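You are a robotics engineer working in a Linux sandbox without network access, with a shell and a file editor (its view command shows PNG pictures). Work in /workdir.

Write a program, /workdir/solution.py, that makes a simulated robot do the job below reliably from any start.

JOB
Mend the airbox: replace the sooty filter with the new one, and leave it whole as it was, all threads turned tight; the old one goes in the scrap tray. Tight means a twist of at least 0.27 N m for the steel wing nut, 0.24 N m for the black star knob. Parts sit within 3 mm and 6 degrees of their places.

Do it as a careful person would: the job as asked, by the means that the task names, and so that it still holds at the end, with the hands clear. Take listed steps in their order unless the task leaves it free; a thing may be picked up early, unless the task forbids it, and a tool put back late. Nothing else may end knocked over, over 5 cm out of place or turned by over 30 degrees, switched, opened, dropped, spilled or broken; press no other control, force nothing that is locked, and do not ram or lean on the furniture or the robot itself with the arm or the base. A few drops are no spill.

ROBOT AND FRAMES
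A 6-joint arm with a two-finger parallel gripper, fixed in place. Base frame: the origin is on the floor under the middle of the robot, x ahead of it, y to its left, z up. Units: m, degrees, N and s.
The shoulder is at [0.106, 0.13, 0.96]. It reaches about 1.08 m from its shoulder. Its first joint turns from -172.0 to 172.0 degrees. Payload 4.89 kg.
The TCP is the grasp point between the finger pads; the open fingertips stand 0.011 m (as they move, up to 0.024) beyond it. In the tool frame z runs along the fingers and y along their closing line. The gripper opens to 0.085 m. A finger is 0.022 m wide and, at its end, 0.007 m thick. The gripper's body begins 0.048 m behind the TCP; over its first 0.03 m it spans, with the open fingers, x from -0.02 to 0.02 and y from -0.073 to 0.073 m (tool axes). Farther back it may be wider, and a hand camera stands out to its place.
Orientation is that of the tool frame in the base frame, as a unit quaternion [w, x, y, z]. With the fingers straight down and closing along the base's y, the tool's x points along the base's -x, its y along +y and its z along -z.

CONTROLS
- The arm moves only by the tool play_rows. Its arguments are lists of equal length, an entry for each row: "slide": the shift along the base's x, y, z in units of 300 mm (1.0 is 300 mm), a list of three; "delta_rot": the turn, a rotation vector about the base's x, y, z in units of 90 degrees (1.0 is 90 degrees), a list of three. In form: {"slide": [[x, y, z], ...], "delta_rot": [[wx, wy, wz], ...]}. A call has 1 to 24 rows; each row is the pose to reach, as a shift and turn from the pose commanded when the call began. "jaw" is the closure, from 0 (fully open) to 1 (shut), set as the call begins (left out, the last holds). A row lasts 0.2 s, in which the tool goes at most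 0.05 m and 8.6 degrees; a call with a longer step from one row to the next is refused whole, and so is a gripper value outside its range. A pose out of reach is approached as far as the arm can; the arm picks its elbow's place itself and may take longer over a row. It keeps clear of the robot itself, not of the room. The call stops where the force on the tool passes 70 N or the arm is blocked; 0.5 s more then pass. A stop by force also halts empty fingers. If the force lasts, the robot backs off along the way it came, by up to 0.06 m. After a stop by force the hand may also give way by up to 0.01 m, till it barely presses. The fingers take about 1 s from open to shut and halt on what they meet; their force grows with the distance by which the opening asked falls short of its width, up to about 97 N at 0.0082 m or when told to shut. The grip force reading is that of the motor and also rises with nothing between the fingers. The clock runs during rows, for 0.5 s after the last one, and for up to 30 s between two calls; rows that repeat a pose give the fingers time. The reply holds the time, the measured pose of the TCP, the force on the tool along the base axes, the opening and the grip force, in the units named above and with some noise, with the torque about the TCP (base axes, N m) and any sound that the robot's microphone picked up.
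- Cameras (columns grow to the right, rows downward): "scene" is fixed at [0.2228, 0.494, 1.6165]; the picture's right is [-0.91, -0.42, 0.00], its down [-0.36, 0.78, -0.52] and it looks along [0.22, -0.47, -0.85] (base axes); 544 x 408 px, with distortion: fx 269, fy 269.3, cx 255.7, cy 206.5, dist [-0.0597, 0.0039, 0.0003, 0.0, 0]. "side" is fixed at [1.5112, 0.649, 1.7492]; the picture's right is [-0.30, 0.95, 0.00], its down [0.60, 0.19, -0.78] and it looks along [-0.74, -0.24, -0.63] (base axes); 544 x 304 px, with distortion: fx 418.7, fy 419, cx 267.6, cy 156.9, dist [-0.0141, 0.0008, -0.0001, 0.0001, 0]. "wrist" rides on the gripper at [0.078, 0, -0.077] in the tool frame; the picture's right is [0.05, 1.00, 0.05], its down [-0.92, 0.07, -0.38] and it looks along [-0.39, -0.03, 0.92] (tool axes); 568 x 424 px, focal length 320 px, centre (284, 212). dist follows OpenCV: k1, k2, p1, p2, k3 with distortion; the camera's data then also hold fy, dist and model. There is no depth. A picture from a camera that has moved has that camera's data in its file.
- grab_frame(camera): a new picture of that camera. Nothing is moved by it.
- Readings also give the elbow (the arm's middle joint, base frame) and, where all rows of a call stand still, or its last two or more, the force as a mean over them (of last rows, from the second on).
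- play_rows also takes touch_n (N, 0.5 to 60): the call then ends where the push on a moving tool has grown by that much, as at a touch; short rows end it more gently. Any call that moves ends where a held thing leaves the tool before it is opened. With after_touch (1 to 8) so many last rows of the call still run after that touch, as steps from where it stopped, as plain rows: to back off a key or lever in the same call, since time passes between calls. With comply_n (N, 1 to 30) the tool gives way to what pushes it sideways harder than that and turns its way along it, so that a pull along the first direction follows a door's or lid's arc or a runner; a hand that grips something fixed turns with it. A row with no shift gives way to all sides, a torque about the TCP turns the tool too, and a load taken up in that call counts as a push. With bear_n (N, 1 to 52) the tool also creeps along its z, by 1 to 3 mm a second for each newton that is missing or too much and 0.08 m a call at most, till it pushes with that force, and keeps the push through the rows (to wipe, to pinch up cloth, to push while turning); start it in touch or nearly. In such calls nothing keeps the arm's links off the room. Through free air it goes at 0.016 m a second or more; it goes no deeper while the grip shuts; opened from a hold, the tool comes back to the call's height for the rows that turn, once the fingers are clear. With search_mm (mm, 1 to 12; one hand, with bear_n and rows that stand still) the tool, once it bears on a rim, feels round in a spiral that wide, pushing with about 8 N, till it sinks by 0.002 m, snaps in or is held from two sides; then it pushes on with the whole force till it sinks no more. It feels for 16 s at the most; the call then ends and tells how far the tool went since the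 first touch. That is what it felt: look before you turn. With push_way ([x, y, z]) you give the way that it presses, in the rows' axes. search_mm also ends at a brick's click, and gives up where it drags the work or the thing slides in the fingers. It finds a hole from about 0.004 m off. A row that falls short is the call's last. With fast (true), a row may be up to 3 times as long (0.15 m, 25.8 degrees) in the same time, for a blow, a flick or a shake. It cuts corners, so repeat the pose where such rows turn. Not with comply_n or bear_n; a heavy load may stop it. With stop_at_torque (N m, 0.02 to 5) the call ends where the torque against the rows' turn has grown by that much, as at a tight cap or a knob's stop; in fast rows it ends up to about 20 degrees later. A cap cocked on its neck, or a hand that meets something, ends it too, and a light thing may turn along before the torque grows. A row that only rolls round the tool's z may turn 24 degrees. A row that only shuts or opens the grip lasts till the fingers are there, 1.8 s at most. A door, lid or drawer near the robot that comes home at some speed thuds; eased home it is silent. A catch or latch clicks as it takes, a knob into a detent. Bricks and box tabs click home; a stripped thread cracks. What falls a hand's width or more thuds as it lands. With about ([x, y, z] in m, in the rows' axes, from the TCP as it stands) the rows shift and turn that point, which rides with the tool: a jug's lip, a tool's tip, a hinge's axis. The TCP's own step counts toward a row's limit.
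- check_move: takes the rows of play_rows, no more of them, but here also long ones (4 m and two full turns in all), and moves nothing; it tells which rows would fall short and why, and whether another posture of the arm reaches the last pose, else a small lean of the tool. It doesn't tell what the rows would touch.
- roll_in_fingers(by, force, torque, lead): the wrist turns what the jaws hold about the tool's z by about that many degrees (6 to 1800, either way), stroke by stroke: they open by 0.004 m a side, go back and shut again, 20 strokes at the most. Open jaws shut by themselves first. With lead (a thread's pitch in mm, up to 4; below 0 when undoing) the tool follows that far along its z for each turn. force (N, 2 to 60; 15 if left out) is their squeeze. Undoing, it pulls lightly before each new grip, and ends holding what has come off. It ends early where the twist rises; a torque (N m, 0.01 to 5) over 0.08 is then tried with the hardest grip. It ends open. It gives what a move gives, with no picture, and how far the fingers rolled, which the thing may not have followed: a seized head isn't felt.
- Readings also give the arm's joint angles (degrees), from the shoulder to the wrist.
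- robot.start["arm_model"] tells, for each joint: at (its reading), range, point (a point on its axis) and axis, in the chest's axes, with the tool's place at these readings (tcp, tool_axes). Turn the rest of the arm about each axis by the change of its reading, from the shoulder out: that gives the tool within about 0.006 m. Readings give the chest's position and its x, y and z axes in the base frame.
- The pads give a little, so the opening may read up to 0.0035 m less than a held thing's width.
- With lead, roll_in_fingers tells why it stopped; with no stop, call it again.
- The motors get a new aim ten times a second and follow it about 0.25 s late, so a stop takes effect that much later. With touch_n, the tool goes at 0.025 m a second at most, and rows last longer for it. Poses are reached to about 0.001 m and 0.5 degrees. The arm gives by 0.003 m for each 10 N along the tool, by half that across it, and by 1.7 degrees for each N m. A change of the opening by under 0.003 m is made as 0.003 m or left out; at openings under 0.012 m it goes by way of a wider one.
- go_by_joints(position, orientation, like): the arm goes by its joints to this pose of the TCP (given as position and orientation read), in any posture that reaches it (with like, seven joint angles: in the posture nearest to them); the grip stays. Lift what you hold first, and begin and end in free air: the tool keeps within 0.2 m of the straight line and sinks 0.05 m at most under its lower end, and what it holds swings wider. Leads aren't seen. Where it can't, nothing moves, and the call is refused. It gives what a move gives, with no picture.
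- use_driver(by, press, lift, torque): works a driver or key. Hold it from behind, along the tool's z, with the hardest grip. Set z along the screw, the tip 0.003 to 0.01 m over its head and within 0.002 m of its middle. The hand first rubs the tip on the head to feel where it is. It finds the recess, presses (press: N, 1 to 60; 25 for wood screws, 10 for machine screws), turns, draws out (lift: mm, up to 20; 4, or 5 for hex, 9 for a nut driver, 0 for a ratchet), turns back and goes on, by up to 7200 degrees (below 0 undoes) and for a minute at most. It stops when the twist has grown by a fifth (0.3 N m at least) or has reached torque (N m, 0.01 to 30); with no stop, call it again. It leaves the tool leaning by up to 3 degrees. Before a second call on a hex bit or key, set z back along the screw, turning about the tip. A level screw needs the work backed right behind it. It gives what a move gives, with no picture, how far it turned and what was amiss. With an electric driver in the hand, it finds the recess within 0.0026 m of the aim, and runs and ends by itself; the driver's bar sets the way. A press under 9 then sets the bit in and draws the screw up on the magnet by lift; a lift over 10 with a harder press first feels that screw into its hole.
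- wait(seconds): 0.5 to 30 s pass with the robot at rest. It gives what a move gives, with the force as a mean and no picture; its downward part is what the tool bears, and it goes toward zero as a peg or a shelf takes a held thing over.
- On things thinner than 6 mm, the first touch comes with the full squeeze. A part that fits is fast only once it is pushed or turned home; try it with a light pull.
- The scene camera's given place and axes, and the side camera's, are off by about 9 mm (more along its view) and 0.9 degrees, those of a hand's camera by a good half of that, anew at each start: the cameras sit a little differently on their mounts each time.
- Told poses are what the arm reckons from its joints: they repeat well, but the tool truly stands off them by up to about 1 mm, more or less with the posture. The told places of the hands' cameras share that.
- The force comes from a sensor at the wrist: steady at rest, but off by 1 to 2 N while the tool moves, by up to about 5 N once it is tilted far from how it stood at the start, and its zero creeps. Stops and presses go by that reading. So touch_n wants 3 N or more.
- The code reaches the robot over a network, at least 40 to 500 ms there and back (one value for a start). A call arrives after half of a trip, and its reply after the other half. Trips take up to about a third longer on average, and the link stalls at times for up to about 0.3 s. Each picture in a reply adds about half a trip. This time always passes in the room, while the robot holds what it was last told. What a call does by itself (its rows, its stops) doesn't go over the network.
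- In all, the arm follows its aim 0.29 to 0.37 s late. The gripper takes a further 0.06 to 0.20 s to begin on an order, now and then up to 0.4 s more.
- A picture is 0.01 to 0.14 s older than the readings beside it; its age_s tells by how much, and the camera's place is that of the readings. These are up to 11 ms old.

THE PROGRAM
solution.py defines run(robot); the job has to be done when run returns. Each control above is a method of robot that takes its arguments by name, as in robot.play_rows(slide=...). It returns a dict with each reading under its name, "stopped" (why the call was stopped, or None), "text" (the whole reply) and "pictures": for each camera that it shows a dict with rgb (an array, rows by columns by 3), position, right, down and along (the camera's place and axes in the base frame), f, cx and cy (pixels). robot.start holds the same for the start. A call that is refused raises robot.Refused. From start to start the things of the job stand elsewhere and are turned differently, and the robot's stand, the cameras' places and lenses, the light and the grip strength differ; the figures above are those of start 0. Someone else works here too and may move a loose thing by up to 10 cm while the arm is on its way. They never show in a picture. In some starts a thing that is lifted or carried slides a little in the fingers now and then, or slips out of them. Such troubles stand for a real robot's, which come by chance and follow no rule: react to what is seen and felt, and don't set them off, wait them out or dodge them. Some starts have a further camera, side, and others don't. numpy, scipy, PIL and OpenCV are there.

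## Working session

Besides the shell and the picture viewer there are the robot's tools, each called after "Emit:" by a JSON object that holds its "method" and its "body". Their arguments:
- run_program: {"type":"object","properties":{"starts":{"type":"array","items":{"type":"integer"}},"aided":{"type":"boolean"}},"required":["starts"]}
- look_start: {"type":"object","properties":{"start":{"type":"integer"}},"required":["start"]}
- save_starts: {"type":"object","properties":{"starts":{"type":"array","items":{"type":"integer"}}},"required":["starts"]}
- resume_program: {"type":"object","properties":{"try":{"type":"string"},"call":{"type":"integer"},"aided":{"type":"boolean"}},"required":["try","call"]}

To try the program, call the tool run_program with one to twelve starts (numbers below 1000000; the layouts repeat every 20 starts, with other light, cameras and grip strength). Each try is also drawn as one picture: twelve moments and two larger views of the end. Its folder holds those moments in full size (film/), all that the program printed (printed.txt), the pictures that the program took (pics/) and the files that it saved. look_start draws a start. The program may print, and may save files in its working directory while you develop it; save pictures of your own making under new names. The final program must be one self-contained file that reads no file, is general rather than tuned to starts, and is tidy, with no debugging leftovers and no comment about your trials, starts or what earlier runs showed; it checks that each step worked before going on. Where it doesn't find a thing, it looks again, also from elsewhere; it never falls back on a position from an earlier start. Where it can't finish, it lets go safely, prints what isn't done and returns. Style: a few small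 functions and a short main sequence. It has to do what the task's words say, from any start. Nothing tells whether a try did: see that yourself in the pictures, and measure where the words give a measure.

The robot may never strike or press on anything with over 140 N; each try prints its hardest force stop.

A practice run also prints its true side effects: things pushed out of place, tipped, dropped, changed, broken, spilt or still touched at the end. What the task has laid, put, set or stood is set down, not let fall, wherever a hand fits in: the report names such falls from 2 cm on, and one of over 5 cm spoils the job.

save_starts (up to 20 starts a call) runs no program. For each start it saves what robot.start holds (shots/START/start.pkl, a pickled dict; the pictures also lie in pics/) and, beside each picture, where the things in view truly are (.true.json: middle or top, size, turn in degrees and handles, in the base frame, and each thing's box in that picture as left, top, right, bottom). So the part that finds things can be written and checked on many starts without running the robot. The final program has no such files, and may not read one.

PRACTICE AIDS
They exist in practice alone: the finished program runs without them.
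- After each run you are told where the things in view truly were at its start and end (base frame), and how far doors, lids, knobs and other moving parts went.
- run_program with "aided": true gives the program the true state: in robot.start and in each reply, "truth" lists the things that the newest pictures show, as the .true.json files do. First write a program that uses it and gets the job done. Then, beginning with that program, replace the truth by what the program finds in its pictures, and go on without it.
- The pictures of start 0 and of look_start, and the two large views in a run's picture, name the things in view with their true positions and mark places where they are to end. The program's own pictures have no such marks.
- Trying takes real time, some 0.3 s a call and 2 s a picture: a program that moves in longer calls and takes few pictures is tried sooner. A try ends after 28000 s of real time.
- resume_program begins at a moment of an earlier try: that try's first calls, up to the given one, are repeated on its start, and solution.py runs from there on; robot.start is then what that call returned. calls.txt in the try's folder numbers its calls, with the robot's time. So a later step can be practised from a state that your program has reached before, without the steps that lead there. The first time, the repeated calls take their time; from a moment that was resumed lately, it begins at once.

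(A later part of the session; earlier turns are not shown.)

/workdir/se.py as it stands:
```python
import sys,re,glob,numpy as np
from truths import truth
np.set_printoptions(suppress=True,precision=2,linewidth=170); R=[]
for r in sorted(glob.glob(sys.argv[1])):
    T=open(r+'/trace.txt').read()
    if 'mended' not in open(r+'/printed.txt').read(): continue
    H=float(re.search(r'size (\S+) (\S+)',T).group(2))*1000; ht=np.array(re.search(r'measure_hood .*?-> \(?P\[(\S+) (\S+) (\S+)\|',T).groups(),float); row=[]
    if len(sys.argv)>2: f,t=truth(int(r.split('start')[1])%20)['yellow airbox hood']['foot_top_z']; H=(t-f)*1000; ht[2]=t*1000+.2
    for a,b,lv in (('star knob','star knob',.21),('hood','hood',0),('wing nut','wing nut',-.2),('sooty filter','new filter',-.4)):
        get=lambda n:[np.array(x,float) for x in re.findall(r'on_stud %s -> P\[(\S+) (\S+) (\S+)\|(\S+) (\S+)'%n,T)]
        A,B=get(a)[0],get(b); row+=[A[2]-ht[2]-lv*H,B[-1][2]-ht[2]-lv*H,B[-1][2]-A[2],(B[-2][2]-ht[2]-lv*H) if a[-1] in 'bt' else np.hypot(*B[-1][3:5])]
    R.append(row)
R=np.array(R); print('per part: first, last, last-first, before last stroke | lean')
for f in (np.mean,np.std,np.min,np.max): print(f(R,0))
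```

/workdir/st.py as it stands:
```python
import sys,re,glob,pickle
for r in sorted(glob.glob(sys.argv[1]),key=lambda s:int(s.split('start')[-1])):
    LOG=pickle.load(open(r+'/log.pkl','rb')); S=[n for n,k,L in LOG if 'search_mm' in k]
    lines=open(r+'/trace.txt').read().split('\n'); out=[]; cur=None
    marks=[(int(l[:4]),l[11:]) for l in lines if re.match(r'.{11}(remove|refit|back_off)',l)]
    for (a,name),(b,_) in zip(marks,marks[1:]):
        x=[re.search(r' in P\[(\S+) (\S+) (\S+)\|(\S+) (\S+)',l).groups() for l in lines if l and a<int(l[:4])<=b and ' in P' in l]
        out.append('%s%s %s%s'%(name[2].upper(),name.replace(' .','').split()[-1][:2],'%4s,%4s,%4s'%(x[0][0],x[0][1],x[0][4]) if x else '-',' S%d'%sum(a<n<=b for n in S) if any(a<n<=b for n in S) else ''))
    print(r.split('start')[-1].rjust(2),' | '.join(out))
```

```bash
cd /workdir && cat solution.py | sed -n 480,940p
```

```text
# ---------------------------------------------------------------- the work

TRIES = 4
STROKES = 30
# Degrees from the middle of the wrist's range to a stroke's start, to its end, and to the last usable yaw.
WIND_UP, FOLLOW_THROUGH, WRIST_END = 145, 110, 165


class Job:
    """What is known of the workplace, and the moves that change it."""

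    def __init__(self, hand):
        self.hand = hand
        self.held = self.in_hand = self.tray = self.overview = None
        self.poses, self.as_found = {}, {}

    def survey(self):
        """Measure the airbox, touch the bench, and find the new filter."""
        knob, views = locate_knob(self.hand)
        self.axis, self.summit, (self.wide, self.tall) = knob.top, knob.top[2], knob.size
        self.bench = self.summit - (KNOB.level - BENCH_LEVEL) * self.tall
        self.rear = nearest(engine_bearing(views, at_height(self.axis, self.bench)), 360, self.hand.middle)
        self.yaws = self.hand.middle + np.array([-130, 130])
        spot = self.free_spot(KNOB)
        self.travel(spot + 0.08 * UP, self.way_down(KNOB, spot)[0])
        self.bench = feel_top(self.hand, spot, self.hand.yaw, 0.045)
        hood = measure_hood(views, knob, self.bench)
        self.wide, self.tall = hood.size
        self.stud_top = hood.top[2] + STUD_LEVEL * self.tall
        self.poses = {part: hood.moved(hood.top + part.level * self.tall * UP) for part in (KNOB, HOOD, NUT, OLD)}
        self.seats = {**self.poses, NEW: self.poses[OLD]}
        self.find(NEW)

    # ------------------------------------------------------------ getting about

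    def clear_of(self, level):
        """The TCP's height at which the hand and its load pass well over a level."""
        hang = self.held.height * self.tall - self.in_hand.top[2] if self.held else 0
        return level + 0.025 + max(hang, 0.025)

    def travel(self, place, yaw, lean=0):
        """Go up, across and down, feeling the way once among the things on the bench."""
        hand, high, low = self.hand, self.clear_of(self.summit), self.clear_of(self.bench + self.tall) - 0.015
        stops = [place]
        if apart(place, hand.place) > 0.02 or abs(yaw - hand.yaw) > 20:
            if hand.place[2] < high - 0.003:
                hand.move((high - hand.place[2]) * UP)
            stops = [at_height(place, z) for z in (high, low) if z > place[2]] + stops
        for stop in stops:
            arrived = hand.go(stop, yaw, lean, **(dict(step=0.004, touch_n=8) if stop[2] < low else {}))
            self.check_grip()
            if not arrived:
                raise Mishap("the hand does not get where it has to")

    def elbow_room(self, part, place, yaw, lean):
        """The least gap between the hand and the things round it, taken as upright cylinders."""
        things = [(pose.top, other.radius * self.wide) for other, pose in self.poses.items() if other is not part]
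        things += [(self.axis + 0.075 * heading(self.rear + angle) - 0.02 * UP, 0.04) for angle in (-50, 0, 50)]
        things += [(self.axis, self.wide / 2)]
        things += [] if self.tray is None or part is OLD else [(self.tray + 0.03 * UP, 0.075)]
        balls = place + attitude(yaw, lean).apply(HAND_SHAPE[:, :3])
        return min((np.maximum(apart(balls, top) - radius, balls[:, 2] - top[2]) - HAND_SHAPE[:, 3]).min()
                   for top, radius in things)

    def best_way(self, part, top, yaws, upright=0):
        """The yaw and lean in which the hand reaches a part on the bench with the most room."""
        ways = [(yaw, lean) for yaw, lean in product(yaws, upright + np.arange(0, 40, 5))
                if self.yaws[0] <= yaw <= self.yaws[1] and in_reach(top, yaw, lean)
                and in_reach(at_height(top, self.summit + 0.035 + part.height * self.tall), yaw, lean)]
        if not ways:
            raise Trouble(f"the place of the {part.name} is out of reach")
        return max(ways, key=lambda way: min(self.elbow_room(part, top, *way), 0.02)
                   - 2e-5 * abs(way[0] - self.rear) - 4e-4 * way[1])

    # ------------------------------------------------------------ looking

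    def look_over(self, point, height):
        """A picture from over a point, or from as near to there as the arm gets."""
        yaw = bearing(point)
        places = [at_height(out * heading(yaw), self.summit + height) for out in np.arange(0.3, 1, 0.01)]
        with suppress(Mishap):
            self.travel(min((place for place in places if in_reach(place, yaw, 0) and leeway(place) > 0.03),
                            key=lambda place: apart(place, point - 0.04 * heading(yaw))), yaw)
        if not self.held:
            self.hand.grip(0.085)
        return self.hand.look()

    def look_around(self, first=None):
        """Pictures of the bench from one place after another."""
        points = [self.axis + 0.16 * heading(self.rear + angle) for angle in (230, 180, 130, 270, 90)]
        for point in points if first is None else [first, *points]:
            yield self.look_over(point, 0.1)

    def vacant(self, part, top):
        """Whether a part can have its top there without standing in another."""
        return all(apart(top, pose.top) > 0.7 * (part.radius + other.radius) * self.wide
                   or top[2] - part.height * self.tall > pose.top[2] - 0.008
                   for other, pose in self.poses.items() if other is not part)

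    def standing(self, part, view, middles, reach):
        """The part's pose if the picture shows it loose, on the bench or the airbox, within reach of these points."""
        known = self.poses.get(part, self.seats[part])
        found = []
        for middle in middles:
            aloft = apart(middle, self.axis) < 0.6 * self.wide
            top = at_height(middle, self.seats[part].top[2] if aloft else self.bench + part.height * self.tall)
            if np.all(np.abs(view.pixels(top) - view.centre) < view.centre + 20):
                shifts = grid(reach, 1.3 * (view.eye - top)[2] / view.focal)
                pose = search([view], part.outline, part.turns(known.upright(top)), shifts)
                pose = fit([view], part.outline, pose, [0.003, 0.003, 0.002, 0, 0, 5 * bool(part.period), 0, 0])
                top = view.on_level(view.pixels(pose.top), np.clip(pose.top[2], top[2] - 0.001, top[2] + 0.005))
                if part.shows(view, pose) and self.vacant(part, top):
                    found.append((agreement([view], part.outline, pose), pose.moved(top)))
        if not found:
            return None
        self.poses[part] = max(found, key=lambda each: each[0])[1]
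        return self.poses[part]

    def find(self, part):
        """Search for a loose part, beginning where it was last."""
        tiles = self.axis + grid(0.475, 0.05)
        for view in self.look_around(self.poses[part].top if part in self.poses else None):
            if self.standing(part, view, tiles[apart(tiles, self.hand.place) < 0.3], 0.025):
                return
        raise Trouble(f"the {part.name} is nowhere to be seen")

    def on_stud(self, part):
        """The pose of a part on the stud, seen from the side where the hand is or else a quarter turn away."""
        hand, seat = self.hand, self.seats[part]
        lifts = np.outer(np.arange(-0.006, self.stud_top + part.height * self.tall - seat.top[2], 0.0004), UP)
        if part.period:
            guesses, doubt = part.turns(seat), [0, 0, 0.002, 0, 0, 5, 0, 0]
        else:
            guesses = [seat.moved(seat.top, turn(tip) * seat.rotation) for tip in grid(3, 3).reshape(-1, 3)]
            doubt = [0.001, 0.001, 0.002, 3, 3, 0, 0, 0]
        for again in (False, True):
            if again:
                hand.roll(hand.yaw - math.copysign(90, hand.yaw - hand.middle))
            views = [hand.look()]
            pose = fit(views, part.outline, search(views, part.outline, guesses, lifts), doubt)
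            end_on = part is NUT and abs(nearest(pose.yaw - hand.yaw, 180, 0)) > 45
            if agreement(views, part.outline, pose) > 0.35 and (again or not end_on):
                self.poses[part] = pose
                return pose
        raise Mishap(f"the {part.name} is not on the stud")

    def free_spot(self, part):
        """A bare place on the bench, near the airbox and well away from things and edges."""
        if not self.held:
            beside = self.axis - 0.1 * heading(bearing(self.axis)) - 0.07 * heading(self.rear)
            self.overview = self.look_over(beside, 0.2)
        view, cells = self.overview, at_height(self.axis, self.bench) + grid(0.32, 0.002)
        distance, behind = apart(cells, self.axis), (cells - self.axis) @ heading(self.rear)
        shade = np.log(cv2.GaussianBlur(sample(view.rgb, view.pixels(cells)), (0, 0), 0.8) + 8)
        shade -= np.median(shade[(np.abs(distance - 0.13) < 0.04) & (behind < 0)].mean(1))
        tone = shade - shade.mean(2, keepdims=True)
        tone -= np.median(tone[(np.abs(distance - 0.13) < 0.04) & (behind < 0)], axis=0)
        bare = ((np.linalg.norm(tone, axis=2) < 0.065) & (shade.mean(2) > -0.8) & (distance > 0.07) & (distance < 0.31)
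                & (behind < 0.12) & (cv2.morphologyEx(shade, cv2.MORPH_GRADIENT, np.ones((3, 3))).max(2) < 0.2))
        for pose in self.poses.values():
            bare &= apart(cells, pose.top) > 0.05
        room = cv2.distanceTransform(np.uint8(bare), cv2.DIST_L2, 5) * 0.002
        fits = (room > part.radius * self.wide + 0.005) & (leeway(cells) > 0.025)
        if not fits.any():
            raise Trouble(f"there is no room on the bench for the {part.name}")
        worth = (np.minimum(room, 0.07) + 0.25 * np.minimum(leeway(cells), 0.11)
                 - 0.08 * distance - 0.04 * apart(cells, SHOULDER) - 0.1 * np.abs(behind + 0.02))
        return cells[fits][worth[fits].argmax()]

    def tray_spot(self, _):
        """The middle of the scrap tray's floor, once two looks agree on it."""
        around = self.look_around()
        for _ in range(5):
            view = next(around) if self.tray is None else self.look_over(self.tray, 0.12)
            before, self.tray = self.tray, None
            for hull in view.patches(GREEN)[:1]:
                middle, sides, _ = cv2.minAreaRect(np.float32(view.on_level(hull, self.bench + 0.024)[:, :2]))
                if 0.06 < max(sides) < 0.25:
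                    self.tray = at_height(middle, self.bench + 0.004)
                    if before is not None and apart(before, self.tray) < 0.008 and min(sides) > OLD.width * self.wide:
                        return self.tray
        raise Trouble("the scrap tray is nowhere to be seen")

    # ------------------------------------------------------------ holding

    def grip_place(self, part, top):
        """Where the TCP has to be to grip a part, leaving room for the stud under the palm."""
        above = fingertips(part.width * self.wide) - part.depth * self.tall
        return top + max(above, (STUD_LEVEL - part.level) * self.tall - PALM) * UP

    def check_grip(self):
        part, hand = self.held, self.hand
        if part:
            self.poses[part] = self.in_hand.moved(hand.place + hand.rotation.apply(self.in_hand.top),
                                                  hand.rotation * self.in_hand.rotation)
            if hand.reading["finger_force"] < 4 or hand.reading["opening"] < part.width * self.wide - 0.0035:
                self.release(part)
                raise Mishap(f"the {part.name} is not in the fingers")

    def hold(self, part, pose):
        """Note that a part in this pose goes with the hand from now on."""
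        back = self.hand.rotation.inv()
        self.held, self.in_hand = part, pose.moved(back.apply(pose.top - self.hand.place), back * pose.rotation)
        self.check_grip()

    def see_held(self):
        """Measure anew how the held part sits in the fingers."""
        self.check_grip()
        part, views, (ahead, across, back) = self.held, [self.hand.look()], self.hand.rotation.as_matrix().T
        pose = self.poses[part]
        guesses = [pose.moved(pose.top, turn(angle * across) * pose.rotation) for angle in range(-15, 16, 5)]
        pose = search(views, part.outline, guesses, grid(0.012, 0.0005, np.array([ahead / 2, back])))
        pose = fit(views, part.outline, pose, [0.002, 0.002, 0.002, 3, 3, 3 * bool(part.period), 0, 0])
        if agreement(views, part.outline, pose) > 0.4:
            self.hold(part, by_vents(views[0], pose) if part is HOOD else pose)
        return self.poses[part]

    def upright_lean(self):
        """The hand's lean in which the held part stands upright."""
        lean = self.in_hand.values[4] if self.held else 0
        return lean if abs(lean) > 1.5 else 0

    def carry(self, top, yaw, lean):
        self.travel(top - attitude(yaw, lean).apply(self.in_hand.top), yaw, lean)

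    def release(self, part):
        self.held = None
        self.hand.grip(part.width * self.wide + 0.013)

    def grasp(self, part, yaw, lean=0):
        pose = self.poses[part]
        self.hand.grip(part.width * self.wide + 0.016)
        if not self.hand.go(self.grip_place(part, pose.top), yaw, lean, step=0.004, touch_n=6):
            if np.linalg.norm(self.hand.place - self.grip_place(part, pose.top)) > 0.005:
                raise Mishap(f"the fingers do not get round the {part.name}")
            self.hand.move(0.002 * UP)
        self.hand.grip(0 if part.period else part.width * self.wide - 0.005)
        self.hold(part, pose)

    def pick_up(self, part):
        """Grip a part on the bench as soon as a look from just above shows it under the fingers."""
        for _ in range(2 * TRIES):
            pose = self.poses[part]
            step = {KNOB: 36, NUT: 180}.get(part, 15)
            yaw, lean = self.best_way(part, pose.top, pose.yaw + np.arange(-720, 720, step))
            with suppress(Mishap):
                self.hand.grip(part.width * self.wide + 0.02)
                self.travel(pose.top + 0.045 * UP, yaw, lean)
                if seen := self.standing(part, self.hand.look(), [pose.top], 0.02):
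                    if apart(seen.top, pose.top) < 0.003:
                        return self.grasp(part, nearest(seen.yaw, step, yaw), lean)
                    continue
            self.find(part)
            if part in (NEW, NUT):
                self.find(HOOD)  # it is tall, and may have been moved into the hand's way
        raise Trouble(f"the {part.name} cannot be picked up")

    def way_down(self, part, spot):
        top = spot + part.height * self.tall * UP
        return self.best_way(part, top, self.rear + np.arange(-360, 360, 15), self.upright_lean())

    def set_down(self, part, spot):
        """Stand the held part on a spot and let go; it stays in the hand if the spot does not bear it."""
        yaw, lean = self.way_down(part, spot)
        rise = attitude(yaw, lean - self.upright_lean()).apply(part.height * self.tall * UP)
        self.carry(spot + rise + 0.045 * UP, yaw, lean)
        self.see_held()
        touched = self.hand.feel_down(0.03, step=0.004) or self.hand.feel_down(0.035)
        self.check_grip()
        lowest = min(self.poses[part].top[2] - part.height * self.tall,
                     self.hand.place[2] - fingertips(part.width * self.wide))
        if not touched or lowest > spot[2] + 0.012:
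            return False
        self.release(part)
        self.hand.move(0.045 * UP)
        return True

    # ------------------------------------------------------------ threads

    def wind_up(self, part, way, flat=False):
        """Set the open fingers round a part on the stud for a stroke: on its tips, or on the wings' flat sides."""
        hand, pose, step = self.hand, self.poses[part], 36 if part is KNOB else 180
        yaw = nearest(pose.yaw + 90 * flat, step, hand.middle - way * (WIND_UP - step / 2))
        hand.roll(yaw)
        hand.go(self.grip_place(part, pose.top) + 0.002 * flat * UP, yaw, rest=3)

    def unscrew(self, part):
        """Turn a part off its thread, until it follows a light pull."""
        hand = self.hand
        self.release(part)
        if part is NUT:
            self.wind_up(part, 1, flat=True)
            hand.grip(0)
            hand.roll(hand.yaw + 100, angle=8)
        for _ in range(STROKES):
            self.release(part)
            pose = self.on_stud(part)
            self.wind_up(part, 1)
            idle = hand.lift
            hand.grip(0)
            self.hold(part, pose)
            hand.roll(hand.middle + FOLLOW_THROUGH)
            hand.move(0.003 * UP, rest=4)
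            if hand.lift > idle - 2.5 and hand.move(0.012 * UP, step=0.002, touch_n=6):
                return
        raise Trouble(f"the {part.name} does not come off its thread")

    def draw_tight(self, part, idle):
        """Turn on until four steps have each taken well over the twist asked; tells whether they did."""
        hand, hard_steps = self.hand, 0
        hand.grip(0)
        while hard_steps < 4 and hand.yaw > hand.middle - WRIST_END and hand.move(spin=-5 * UP, angle=2.5, rest=0):
            hard_steps += hand.twist - idle > 1.3 * part.tight
        return hard_steps == 4

    def screw_on(self, part):
        """Run a part down its thread, slowly for the last of the way, and draw it tight."""
        hand, free = self.hand, True
        for _ in range(STROKES):
            self.release(part)
            near = self.on_stud(part).top[2] < self.seats[part].top[2] + (0.032 if free else 0.06) * self.tall
            flat = near and part is NUT
            self.wind_up(part, -1, flat)
            idle = hand.twist
            hand.grip(HUB_WIDTH * self.wide + 0.002 if flat else part.width * self.wide - 0.006)
            hand.move(-0.001 * UP, rest=0)
            free = hand.roll(hand.middle - FOLLOW_THROUGH, 4 if near else 22, stop_at_torque=0.09 if near else 0.15)
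            if near and not free and self.draw_tight(part, idle):
                return
        raise Mishap(f"the {part.name} does not draw tight")

    # ------------------------------------------------------------ the steps

    def over_stud(self, part):
        """Look at a part on the stud from above, with the hand open."""
        self.travel(self.seats[part].top + 0.045 * UP, np.clip(self.rear, *self.yaws))
        self.hand.grip(0.085)
        return self.on_stud(part)

    def take(self, part, lean=0):
        """Get a part into the hand, from the stud or from the bench, and lift it clear."""
        last, fitted = self.poses[part].top, None
        if apart(last, self.axis) < 0.03:
            with suppress(Mishap):
                fitted = self.over_stud(part)
                self.as_found.setdefault(part.level, fitted)
        if fitted is None:
            if last[2] > self.bench + part.height * self.tall + 0.012:
                self.find(part)
            self.pick_up(part)
        elif part.period:
            self.unscrew(part)
        else:
            self.grasp(part, self.hand.yaw, lean)
        self.hand.move((self.clear_of(self.summit) - self.hand.place[2]) * UP, step=0.02)
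        self.see_held()

    def fitting_yaw(self, part):
        """The hand's yaw for bringing the held part to the stud; the hood gets the turn that it had."""
        if part is HOOD:
            yaw = nearest(self.seats[HOOD].yaw - self.in_hand.yaw, 360, self.yaws.mean())
            return np.clip(yaw, self.yaws[0] - 30, self.yaws[1] + 30)
        return self.yaws[1] if part.period else np.clip(self.rear, *self.yaws)

    def slip_on(self, part):
        """Lower the held part over the stud, as far as it goes without turning."""
        hand, seat = self.hand, self.seats[part]
        above = at_height(self.axis, self.stud_top + part.height * self.tall + 0.012)
        for _ in range(TRIES):
            self.carry(above, self.fitting_yaw(part), self.upright_lean())
            self.see_held()
            self.carry(above - 0.006 * UP, self.fitting_yaw(part), self.upright_lean())
            for searches in range(3):
                if searches:
                    hand.move(rest=3, bear_n=8, search_mm=4)
                    hand.move(0.003 * UP)
                    self.check_grip()
                hand.feel_down(self.poses[part].top[2] - seat.top[2] + 0.006, step=0.003)
                if self.see_held().top[2] < seat.top[2] + part.entered * self.tall:
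                    return
            hand.move((above - self.poses[part].top) * UP, step=0.02)
        raise Trouble(f"the {part.name} does not go over the stud")

    def remove(self, part, find_spot):
        """Take a part off the airbox and set it down on the spot that `find_spot` gives."""
        for _ in range(TRIES):
            spot = find_spot(part)
            with suppress(Mishap):
                if not self.held:
                    self.take(part, self.way_down(part, spot)[1])
                if self.set_down(part, spot):
                    self.hand.grip(0.085)
                    if self.standing(part, self.hand.look(), [spot], 0.025):
                        return
        raise Trouble(f"the {part.name} does not get to its spot")

    def scrap(self):
        """Stand the sooty filter in the tray, and see that the tray is round it."""
        for _ in range(TRIES):
            self.remove(OLD, self.tray_spot)
            if apart(self.tray_spot(OLD), self.poses[OLD].top) < 0.04:
                return
        raise Trouble("the sooty filter does not get into the tray")

    def refit(self, part):
        """Put a part on the airbox, tighten it if it has a thread, and see that it sits as the first did."""
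        first = self.as_found.get(part.level, self.seats[part])
        for _ in range(TRIES):
            with suppress(Mishap):
                if not self.held:
                    self.take(part)
                self.slip_on(part)
                if part.period:
                    if abs(self.upright_lean()) < 4:
                        self.hand.roll(self.hand.middle - FOLLOW_THROUGH, stop_at_torque=0.15)
                    self.screw_on(part)
                self.release(part)
                self.hand.move(0.04 * UP)
                pose = self.over_stud(part)
                if pose.top[2] < first.top[2] + 0.002 and apart(pose.top, first.top) < 0.0025 and pose.lean < 3:
                    return
        raise Trouble(f"the {part.name} does not sit on its seat")

    def back_off(self):
        """Put down whatever is held and lift the open hand clear."""
        with suppress(Trouble):
            for _ in range(TRIES):
                if self.held:
                    self.set_down(self.held, self.free_spot(self.held))
        if self.held:
            self.hand.feel_down(self.hand.place[2] - self.bench, step=0.004)
        self.hand.grip(self.hand.reading["opening"] + 0.02)
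        if self.poses:
            self.hand.move(max(0, self.summit + 0.12 - self.hand.place[2]) * UP)


def run(robot):
    job = Job(Hand(robot))
    steps = {
        "find the airbox and the new filter": job.survey,
        "take off the star knob": lambda: job.remove(KNOB, job.free_spot),
        "take off the hood": lambda: job.remove(HOOD, job.free_spot),
        "take off the wing nut": lambda: job.remove(NUT, job.free_spot),
        "put the sooty filter in the scrap tray": job.scrap,
        "fit the new filter": lambda: job.refit(NEW),
        "fit and tighten the wing nut": lambda: job.refit(NUT),
        "fit the hood": lambda: job.refit(HOOD),
        "fit and tighten the star knob": lambda: job.refit(KNOB),
    }
    try:
        for name in list(steps):
            steps[name]()
            del steps[name]
        print("The airbox is mended.")
    except (Trouble, robot.Refused) as trouble:
        print(f"Stopped: {trouble}. Not done: {'; '.join(steps)}.")
    with suppress(Trouble, robot.Refused):
        job.back_off()
```

Emit:
{"method": "run_program", "body": {"starts": [114,115,116,117,118,119,126,127,142,156,167,175]}}

```text
start 114: the program ran to its end; ended at 1112 s after 618 calls; force stops 0; side effects: none; picture: runs/036_start114/film.png
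truly, at the start (base frame, m): new filter middle [0.592, 0.421, 0.787], turned 110.0 degrees; yellow airbox hood middle [0.465, 0.465, 0.866], turned 48.0 degrees; black star knob middle [0.465, 0.465, 0.917], turned 48.0 degrees; scrap top [0.563, 0.588, 0.766], turned 34.0 degrees; airbox leaflet middle [0.335, 0.666, 0.896], turned 42.0 degrees
truly, at the end (base frame, m): new filter middle [0.465, 0.465, 0.849], turned -23.0 degrees; yellow airbox hood middle [0.466, 0.464, 0.866], turned 47.0 degrees; black star knob middle [0.465, 0.465, 0.917], turned 46.0 degrees; sooty filter middle [0.562, 0.589, 0.792], turned 48.0 degrees; scrap top [0.563, 0.588, 0.766], turned 34.0 degrees; airbox leaflet middle [0.335, 0.666, 0.896], turned 42.0 degrees; scrap tray middle [0.563, 0.588, 0.778], turned 34.0 degrees; gold friction plate middle [0.756, 0.587, 0.766], turned 56.0 degrees
The airbox is mended.

start 115: the program ran to its end; ended at 1135 s after 613 calls; force stops 0; side effects: none; picture: runs/036_start115/film.png
truly, at the start (base frame, m): new filter middle [0.551, 0.651, 0.863], turned -58.0 degrees; yellow airbox hood middle [0.322, 0.572, 0.951], turned 51.0 degrees; black star knob middle [0.322, 0.572, 1.011], turned 51.0 degrees; scrap top [0.427, 0.704, 0.837], turned 61.0 degrees
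truly, at the end (base frame, m): new filter middle [0.321, 0.572, 0.932], turned -1.0 degrees; yellow airbox hood middle [0.322, 0.572, 0.951], turned 54.0 degrees; black star knob middle [0.322, 0.572, 1.011], turned -108.0 degrees; sooty filter middle [0.427, 0.706, 0.867], turned 51.0 degrees; scrap top [0.428, 0.705, 0.837], turned 61.0 degrees; scrap tray middle [0.428, 0.705, 0.849], turned 61.0 degrees; airbox leaflet middle [0.157, 0.832, 0.971], turned 58.0 degrees
The airbox is mended.

start 116: the program ran to its end; ended at 1053 s after 576 calls; force stops 0; side effects: none; picture: runs/036_start116/film.png
truly, at the start (base frame, m): new filter middle [0.565, 0.428, 0.744], turned -104.0 degrees; yellow airbox hood middle [0.44, 0.493, 0.82], turned 46.0 degrees; black star knob middle [0.44, 0.493, 0.869], turned -41.0 degrees; scrap top [0.573, 0.698, 0.723], turned 50.0 degrees
truly, at the end (base frame, m): new filter middle [0.439, 0.493, 0.805], turned 140.0 degrees; yellow airbox hood middle [0.439, 0.493, 0.82], turned 46.0 degrees; black star knob middle [0.44, 0.493, 0.869], turned 80.0 degrees; sooty filter middle [0.572, 0.7, 0.747], turned 49.0 degrees; scrap top [0.573, 0.698, 0.723], turned 50.0 degrees; airbox leaflet middle [0.277, 0.703, 0.855], turned 45.0 degrees; scrap tray middle [0.573, 0.698, 0.733], turned 50.0 degrees
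The airbox is mended.

start 117: the program ran to its end; ended at 1154 s after 588 calls; force stops 0; side effects: none; picture: runs/036_start117/film.png
truly, at the start (base frame, m): new filter middle [0.557, 0.405, 0.674], turned 142.0 degrees; yellow airbox hood middle [0.379, 0.454, 0.748], turned 52.0 degrees; black star knob middle [0.379, 0.454, 0.798], turned 52.0 degrees; scrap top [0.503, 0.576, 0.652], turned 22.0 degrees
truly, at the end (base frame, m): new filter middle [0.379, 0.454, 0.731], turned 18.0 degrees; yellow airbox hood middle [0.379, 0.454, 0.748], turned 52.0 degrees; black star knob middle [0.379, 0.454, 0.798], turned 138.0 degrees; sooty filter middle [0.501, 0.577, 0.677], turned 51.0 degrees; scrap top [0.503, 0.576, 0.652], turned 22.0 degrees; scrap tray middle [0.503, 0.576, 0.661], turned 22.0 degrees; airbox leaflet middle [0.158, 0.61, 0.762], turned 46.0 degrees
The airbox is mended.

start 118: the program ran to its end; ended at 989 s after 552 calls; force stops 0; side effects: none; picture: runs/036_start118/film.png
truly, at the start (base frame, m): new filter middle [0.577, 0.451, 0.756], turned -22.0 degrees; yellow airbox hood middle [0.434, 0.416, 0.839], turned 39.0 degrees; black star knob middle [0.434, 0.416, 0.896], turned 115.0 degrees; scrap top [0.581, 0.621, 0.732], turned 28.0 degrees; airbox leaflet middle [0.246, 0.665, 0.856], turned 36.0 degrees
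truly, at the end (base frame, m): new filter middle [0.434, 0.416, 0.82], turned -16.0 degrees; yellow airbox hood middle [0.433, 0.417, 0.839], turned 39.0 degrees; black star knob middle [0.434, 0.416, 0.895], turned 70.0 degrees; sooty filter middle [0.581, 0.625, 0.761], turned 40.0 degrees; scrap top [0.581, 0.621, 0.732], turned 28.0 degrees; airbox leaflet middle [0.246, 0.665, 0.856], turned 36.0 degrees; scrap tray middle [0.581, 0.621, 0.744], turned 28.0 degrees
The airbox is mended.

start 119: the program ran to its end; ended at 1006 s after 584 calls; force stops 0; side effects: none; picture: runs/036_start119/film.png
truly, at the start (base frame, m): new filter middle [0.607, 0.504, 0.86], turned -174.0 degrees; yellow airbox hood middle [0.412, 0.446, 0.952], turned 40.0 degrees; black star knob middle [0.412, 0.446, 1.013], turned 142.0 degrees; scrap top [0.54, 0.398, 0.834], turned 147.0 degrees; door lever middle [-0.254, 0.488, 1.185], turned to -0.0 degrees (shut 0.0, open 40.0)
truly, at the end (base frame, m): new filter middle [0.412, 0.447, 0.932], turned -103.0 degrees; yellow airbox hood middle [0.412, 0.447, 0.952], turned 41.0 degrees; black star knob middle [0.412, 0.446, 1.012], turned 94.0 degrees; sooty filter middle [0.541, 0.401, 0.864], turned 41.0 degrees; scrap top [0.541, 0.399, 0.834], turned 147.0 degrees; scrap tray middle [0.541, 0.399, 0.846], turned 147.0 degrees; airbox leaflet middle [0.194, 0.622, 0.99], turned 45.0 degrees
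truly, parts that move: door lever turns from 0 (shut) to 40 (open) degrees: -0 at the start, -0 to -0 on the way, -0 at the end
The airbox is mended.

start 126: the program ran to its end; ended at 1104 s after 573 calls; force stops 0; side effects: none; picture: runs/036_start126/film.png
truly, at the start (base frame, m): new filter middle [0.625, 0.75, 0.628], turned -50.0 degrees; yellow airbox hood middle [0.405, 0.653, 0.698], turned 51.0 degrees; black star knob middle [0.405, 0.653, 0.745], turned 51.0 degrees; scrap top [0.468, 0.826, 0.608], turned 53.0 degrees
truly, at the end (base frame, m): new filter middle [0.406, 0.652, 0.683], turned 27.0 degrees; yellow airbox hood middle [0.406, 0.653, 0.698], turned 35.0 degrees; black star knob middle [0.405, 0.653, 0.745], turned -158.0 degrees; sooty filter middle [0.465, 0.827, 0.632], turned 9.0 degrees; scrap top [0.468, 0.826, 0.608], turned 53.0 degrees; airbox leaflet middle [0.237, 0.834, 0.723], turned 50.0 degrees; scrap tray middle [0.468, 0.826, 0.618], turned 53.0 degrees
The airbox is mended.

start 127: the program ran to its end; ended at 1155 s after 603 calls; force stops 0; side effects: none; picture: runs/036_start127/film.png
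truly, at the start (base frame, m): new filter middle [0.591, 0.204, 0.716], turned 15.0 degrees; yellow airbox hood middle [0.478, 0.318, 0.794], turned 38.0 degrees; black star knob middle [0.478, 0.318, 0.846], turned -19.0 degrees; scrap top [0.639, 0.452, 0.694], turned 26.0 degrees
truly, at the end (base frame, m): new filter middle [0.478, 0.318, 0.778], turned 50.0 degrees; yellow airbox hood middle [0.479, 0.318, 0.794], turned 38.0 degrees; black star knob middle [0.478, 0.318, 0.845], turned -115.0 degrees; sooty filter middle [0.639, 0.455, 0.72], turned 38.0 degrees; scrap top [0.64, 0.453, 0.694], turned 26.0 degrees; airbox leaflet middle [0.371, 0.523, 0.817], turned 43.0 degrees; scrap tray middle [0.64, 0.453, 0.705], turned 26.0 degrees; gold friction plate middle [0.804, 0.407, 0.695], turned 5.0 degrees
The airbox is mended.

start 142: the program ran to its end; ended at 1050 s after 583 calls; force stops 0; side effects: none; picture: runs/036_start142/film.png
truly, at the start (base frame, m): new filter middle [0.508, 0.409, 0.638], turned -139.0 degrees; yellow airbox hood middle [0.398, 0.473, 0.707], turned 39.0 degrees; black star knob middle [0.398, 0.473, 0.752], turned -93.0 degrees; scrap top [0.527, 0.619, 0.62], turned 34.0 degrees; door lever middle [-0.192, 0.494, 0.901], turned to -0.0 degrees (shut 0.0, open 40.0); airbox leaflet middle [0.251, 0.65, 0.733], turned 40.0 degrees
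truly, at the end (base frame, m): new filter middle [0.398, 0.473, 0.693], turned -101.0 degrees; yellow airbox hood middle [0.397, 0.472, 0.707], turned 39.0 degrees; black star knob middle [0.398, 0.473, 0.75], turned -74.0 degrees; sooty filter middle [0.526, 0.62, 0.642], turned 54.0 degrees; scrap top [0.527, 0.619, 0.62], turned 34.0 degrees; airbox leaflet middle [0.251, 0.65, 0.733], turned 40.0 degrees; scrap tray middle [0.527, 0.619, 0.63], turned 34.0 degrees; gold friction plate middle [0.711, 0.622, 0.621], turned 12.0 degrees
truly, parts that move: door lever turns from 0 (shut) to 40 (open) degrees: -0 at the start, -0 to -0 on the way, -0 at the end
The airbox is mended.

start 156: the program ran to its end; ended at 1203 s after 580 calls; force stops 0; side effects: none; picture: runs/036_start156/film.png
truly, at the start (base frame, m): new filter middle [0.565, 0.428, 0.744], turned -104.0 degrees; yellow airbox hood middle [0.44, 0.493, 0.82], turned 46.0 degrees; black star knob middle [0.44, 0.493, 0.869], turned -41.0 degrees; scrap top [0.573, 0.698, 0.723], turned 50.0 degrees; airbox leaflet middle [0.277, 0.703, 0.855], turned 45.0 degrees
truly, at the end (base frame, m): new filter middle [0.44, 0.492, 0.805], turned 135.0 degrees; yellow airbox hood middle [0.44, 0.493, 0.82], turned 45.0 degrees; black star knob middle [0.44, 0.493, 0.869], turned 75.0 degrees; sooty filter middle [0.572, 0.699, 0.747], turned 46.0 degrees; scrap top [0.573, 0.698, 0.723], turned 50.0 degrees; airbox leaflet middle [0.277, 0.703, 0.855], turned 45.0 degrees; scrap tray middle [0.573, 0.698, 0.733], turned 50.0 degrees
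The airbox is mended.

start 167: the program ran to its end; ended at 1120 s after 576 calls; force stops 0; side effects: none; picture: runs/036_start167/film.png
truly, at the start (base frame, m): new filter middle [0.591, 0.204, 0.716], turned 15.0 degrees; yellow airbox hood middle [0.478, 0.318, 0.794], turned 38.0 degrees; black star knob middle [0.478, 0.318, 0.846], turned -19.0 degrees; scrap top [0.639, 0.452, 0.694], turned 26.0 degrees; airbox leaflet middle [0.371, 0.523, 0.817], turned 43.0 degrees; door lever middle [-0.158, 0.333, 1.028], turned to -0.0 degrees (shut 0.0, open 40.0)
truly, at the end (base frame, m): new filter middle [0.478, 0.318, 0.778], turned 44.0 degrees; yellow airbox hood middle [0.479, 0.318, 0.794], turned 39.0 degrees; black star knob middle [0.478, 0.318, 0.845], turned -93.0 degrees; sooty filter middle [0.639, 0.453, 0.72], turned 38.0 degrees; scrap top [0.639, 0.452, 0.694], turned 26.0 degrees; airbox leaflet middle [0.371, 0.523, 0.817], turned 43.0 degrees; scrap tray middle [0.639, 0.452, 0.705], turned 26.0 degrees; gold friction plate middle [0.805, 0.407, 0.695], turned 5.0 degrees
truly, parts that move: door lever turns from 0 (shut) to 40 (open) degrees: -0 at the start, -0 to -0 on the way, -0 at the end
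The airbox is mended.

start 175: the program ran to its end; ended at 1104 s after 611 calls; force stops 0; side effects: none; picture: runs/036_start175/film.png
truly, at the start (base frame, m): new filter middle [0.551, 0.651, 0.863], turned -58.0 degrees; yellow airbox hood middle [0.322, 0.572, 0.951], turned 51.0 degrees; black star knob middle [0.322, 0.572, 1.011], turned 51.0 degrees; scrap top [0.427, 0.704, 0.837], turned 61.0 degrees
truly, at the end (base frame, m): new filter middle [0.322, 0.573, 0.932], turned 0.0 degrees; yellow airbox hood middle [0.322, 0.573, 0.951], turned 50.0 degrees; black star knob middle [0.322, 0.572, 1.011], turned -110.0 degrees; sooty filter middle [0.427, 0.708, 0.867], turned 51.0 degrees; scrap top [0.427, 0.704, 0.837], turned 61.0 degrees; scrap tray middle [0.427, 0.704, 0.849], turned 61.0 degrees; airbox leaflet middle [0.157, 0.832, 0.971], turned 58.0 degrees
The airbox is mended.
```

View /workdir/runs/036_start126/film.png

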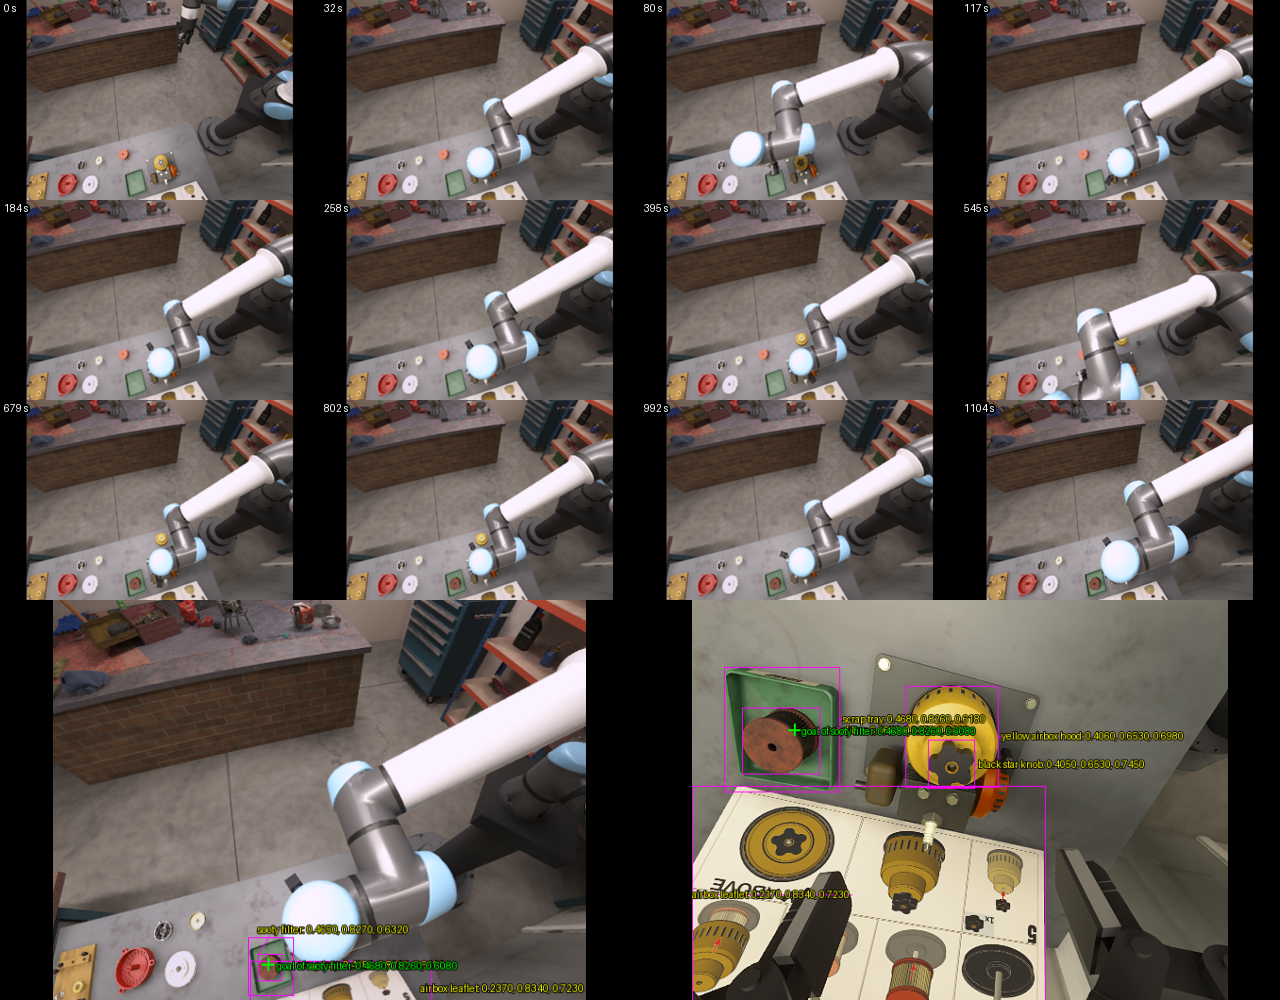

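```bash
cd /workdir; cat mk.sh; cat chk.sh; cat lg.py; ls runs/036_start126/pics | wc -l; ls runs/036_start126/pics | head -8; ls
```

```text
#!/bin/sh
# mk.sh dev | final
cd /workdir; cat p[0-9]_*.py > solution.py; [ "$1" = dev ] && cat devtrace.py >> solution.py; python3 -c "import solution"; wc -l solution.py
#!/bin/sh
cd /workdir; python3 st.py "runs/$1*" | grep -oE '^..|F[a-z]* [^|]*S[0-9]' | sed -E 's/ .*(S[0-9])/\1/' | tr '\n' ' '; echo; python3 se.py "runs/$1*" | tail -2; grep -E '!!|SOUND|REACH|  find ' runs/$1*/trace.txt | grep -v ' find new' | cut -c10-130 | sed 's,/trace.txt,,'
import pickle,sys,numpy as np
from scipy.spatial.transform import Rotation as R
LOG=pickle.load(open(sys.argv[1]+'/log.pkl','rb'))
for n,k,L in LOG:
    if int(sys.argv[2])<=n<=int(sys.argv[3]):
        w,x,y,z=L['orientation']; v=R.from_quat([x,y,z,w]).apply([-1,0,0]); s=k.pop('slide',[0]*4); d=k.pop('delta_rot',[0]*4)
        print(n,L['time_s'],np.round(np.array(s[:3])*300,1).tolist(),round(d[2]*90),{a:round(b,2) for a,b in k.items()},'->',L['position'],'y%.0f'%np.degrees(np.arctan2(v[1],v[0])),'F',L.get('mean force',L['force']),'Mz',L['moment'][2],L['opening'],L['finger_force'],(L['stopped'] or '')[11:50])
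210
000_scene.json
000_scene.png
000_side.json
000_side.png
000_wrist.json
000_wrist.png
001_scene.json
001_scene.png
__pycache__
chk.sh
crops.py
dev.py
devtrace.py
e1.py
e2.py
e3.py
e4.py
e5.py
e6.py
e7.py
ed.py
lg.py
lib.py
lib2.py
mk.sh
mont.py
montage.py
mounts.pkl
mv.py
p0_head.py
p1_view.py
p2_parts.py
p3_hand.py
p4_find.py
p5_job.py
pics
runs
se.py
shots
sl.py
slides.py
solution.py
st.py
start0
t1.py
t10.py
t11.py
t12.py
t13.py
t14.py
t15.py
t16.py
t17.py
t18.py
t19.py
t2.py
t20.py
t21.py
t22.py
t23.py
t24.py
t25.py
t26.py
t27.py
t28.py
t29.py
t3.py
t4.py
t5.py
t6.py
t7.py
t8.py
t9.py
truths.py
v
x1.py
yw.py
```

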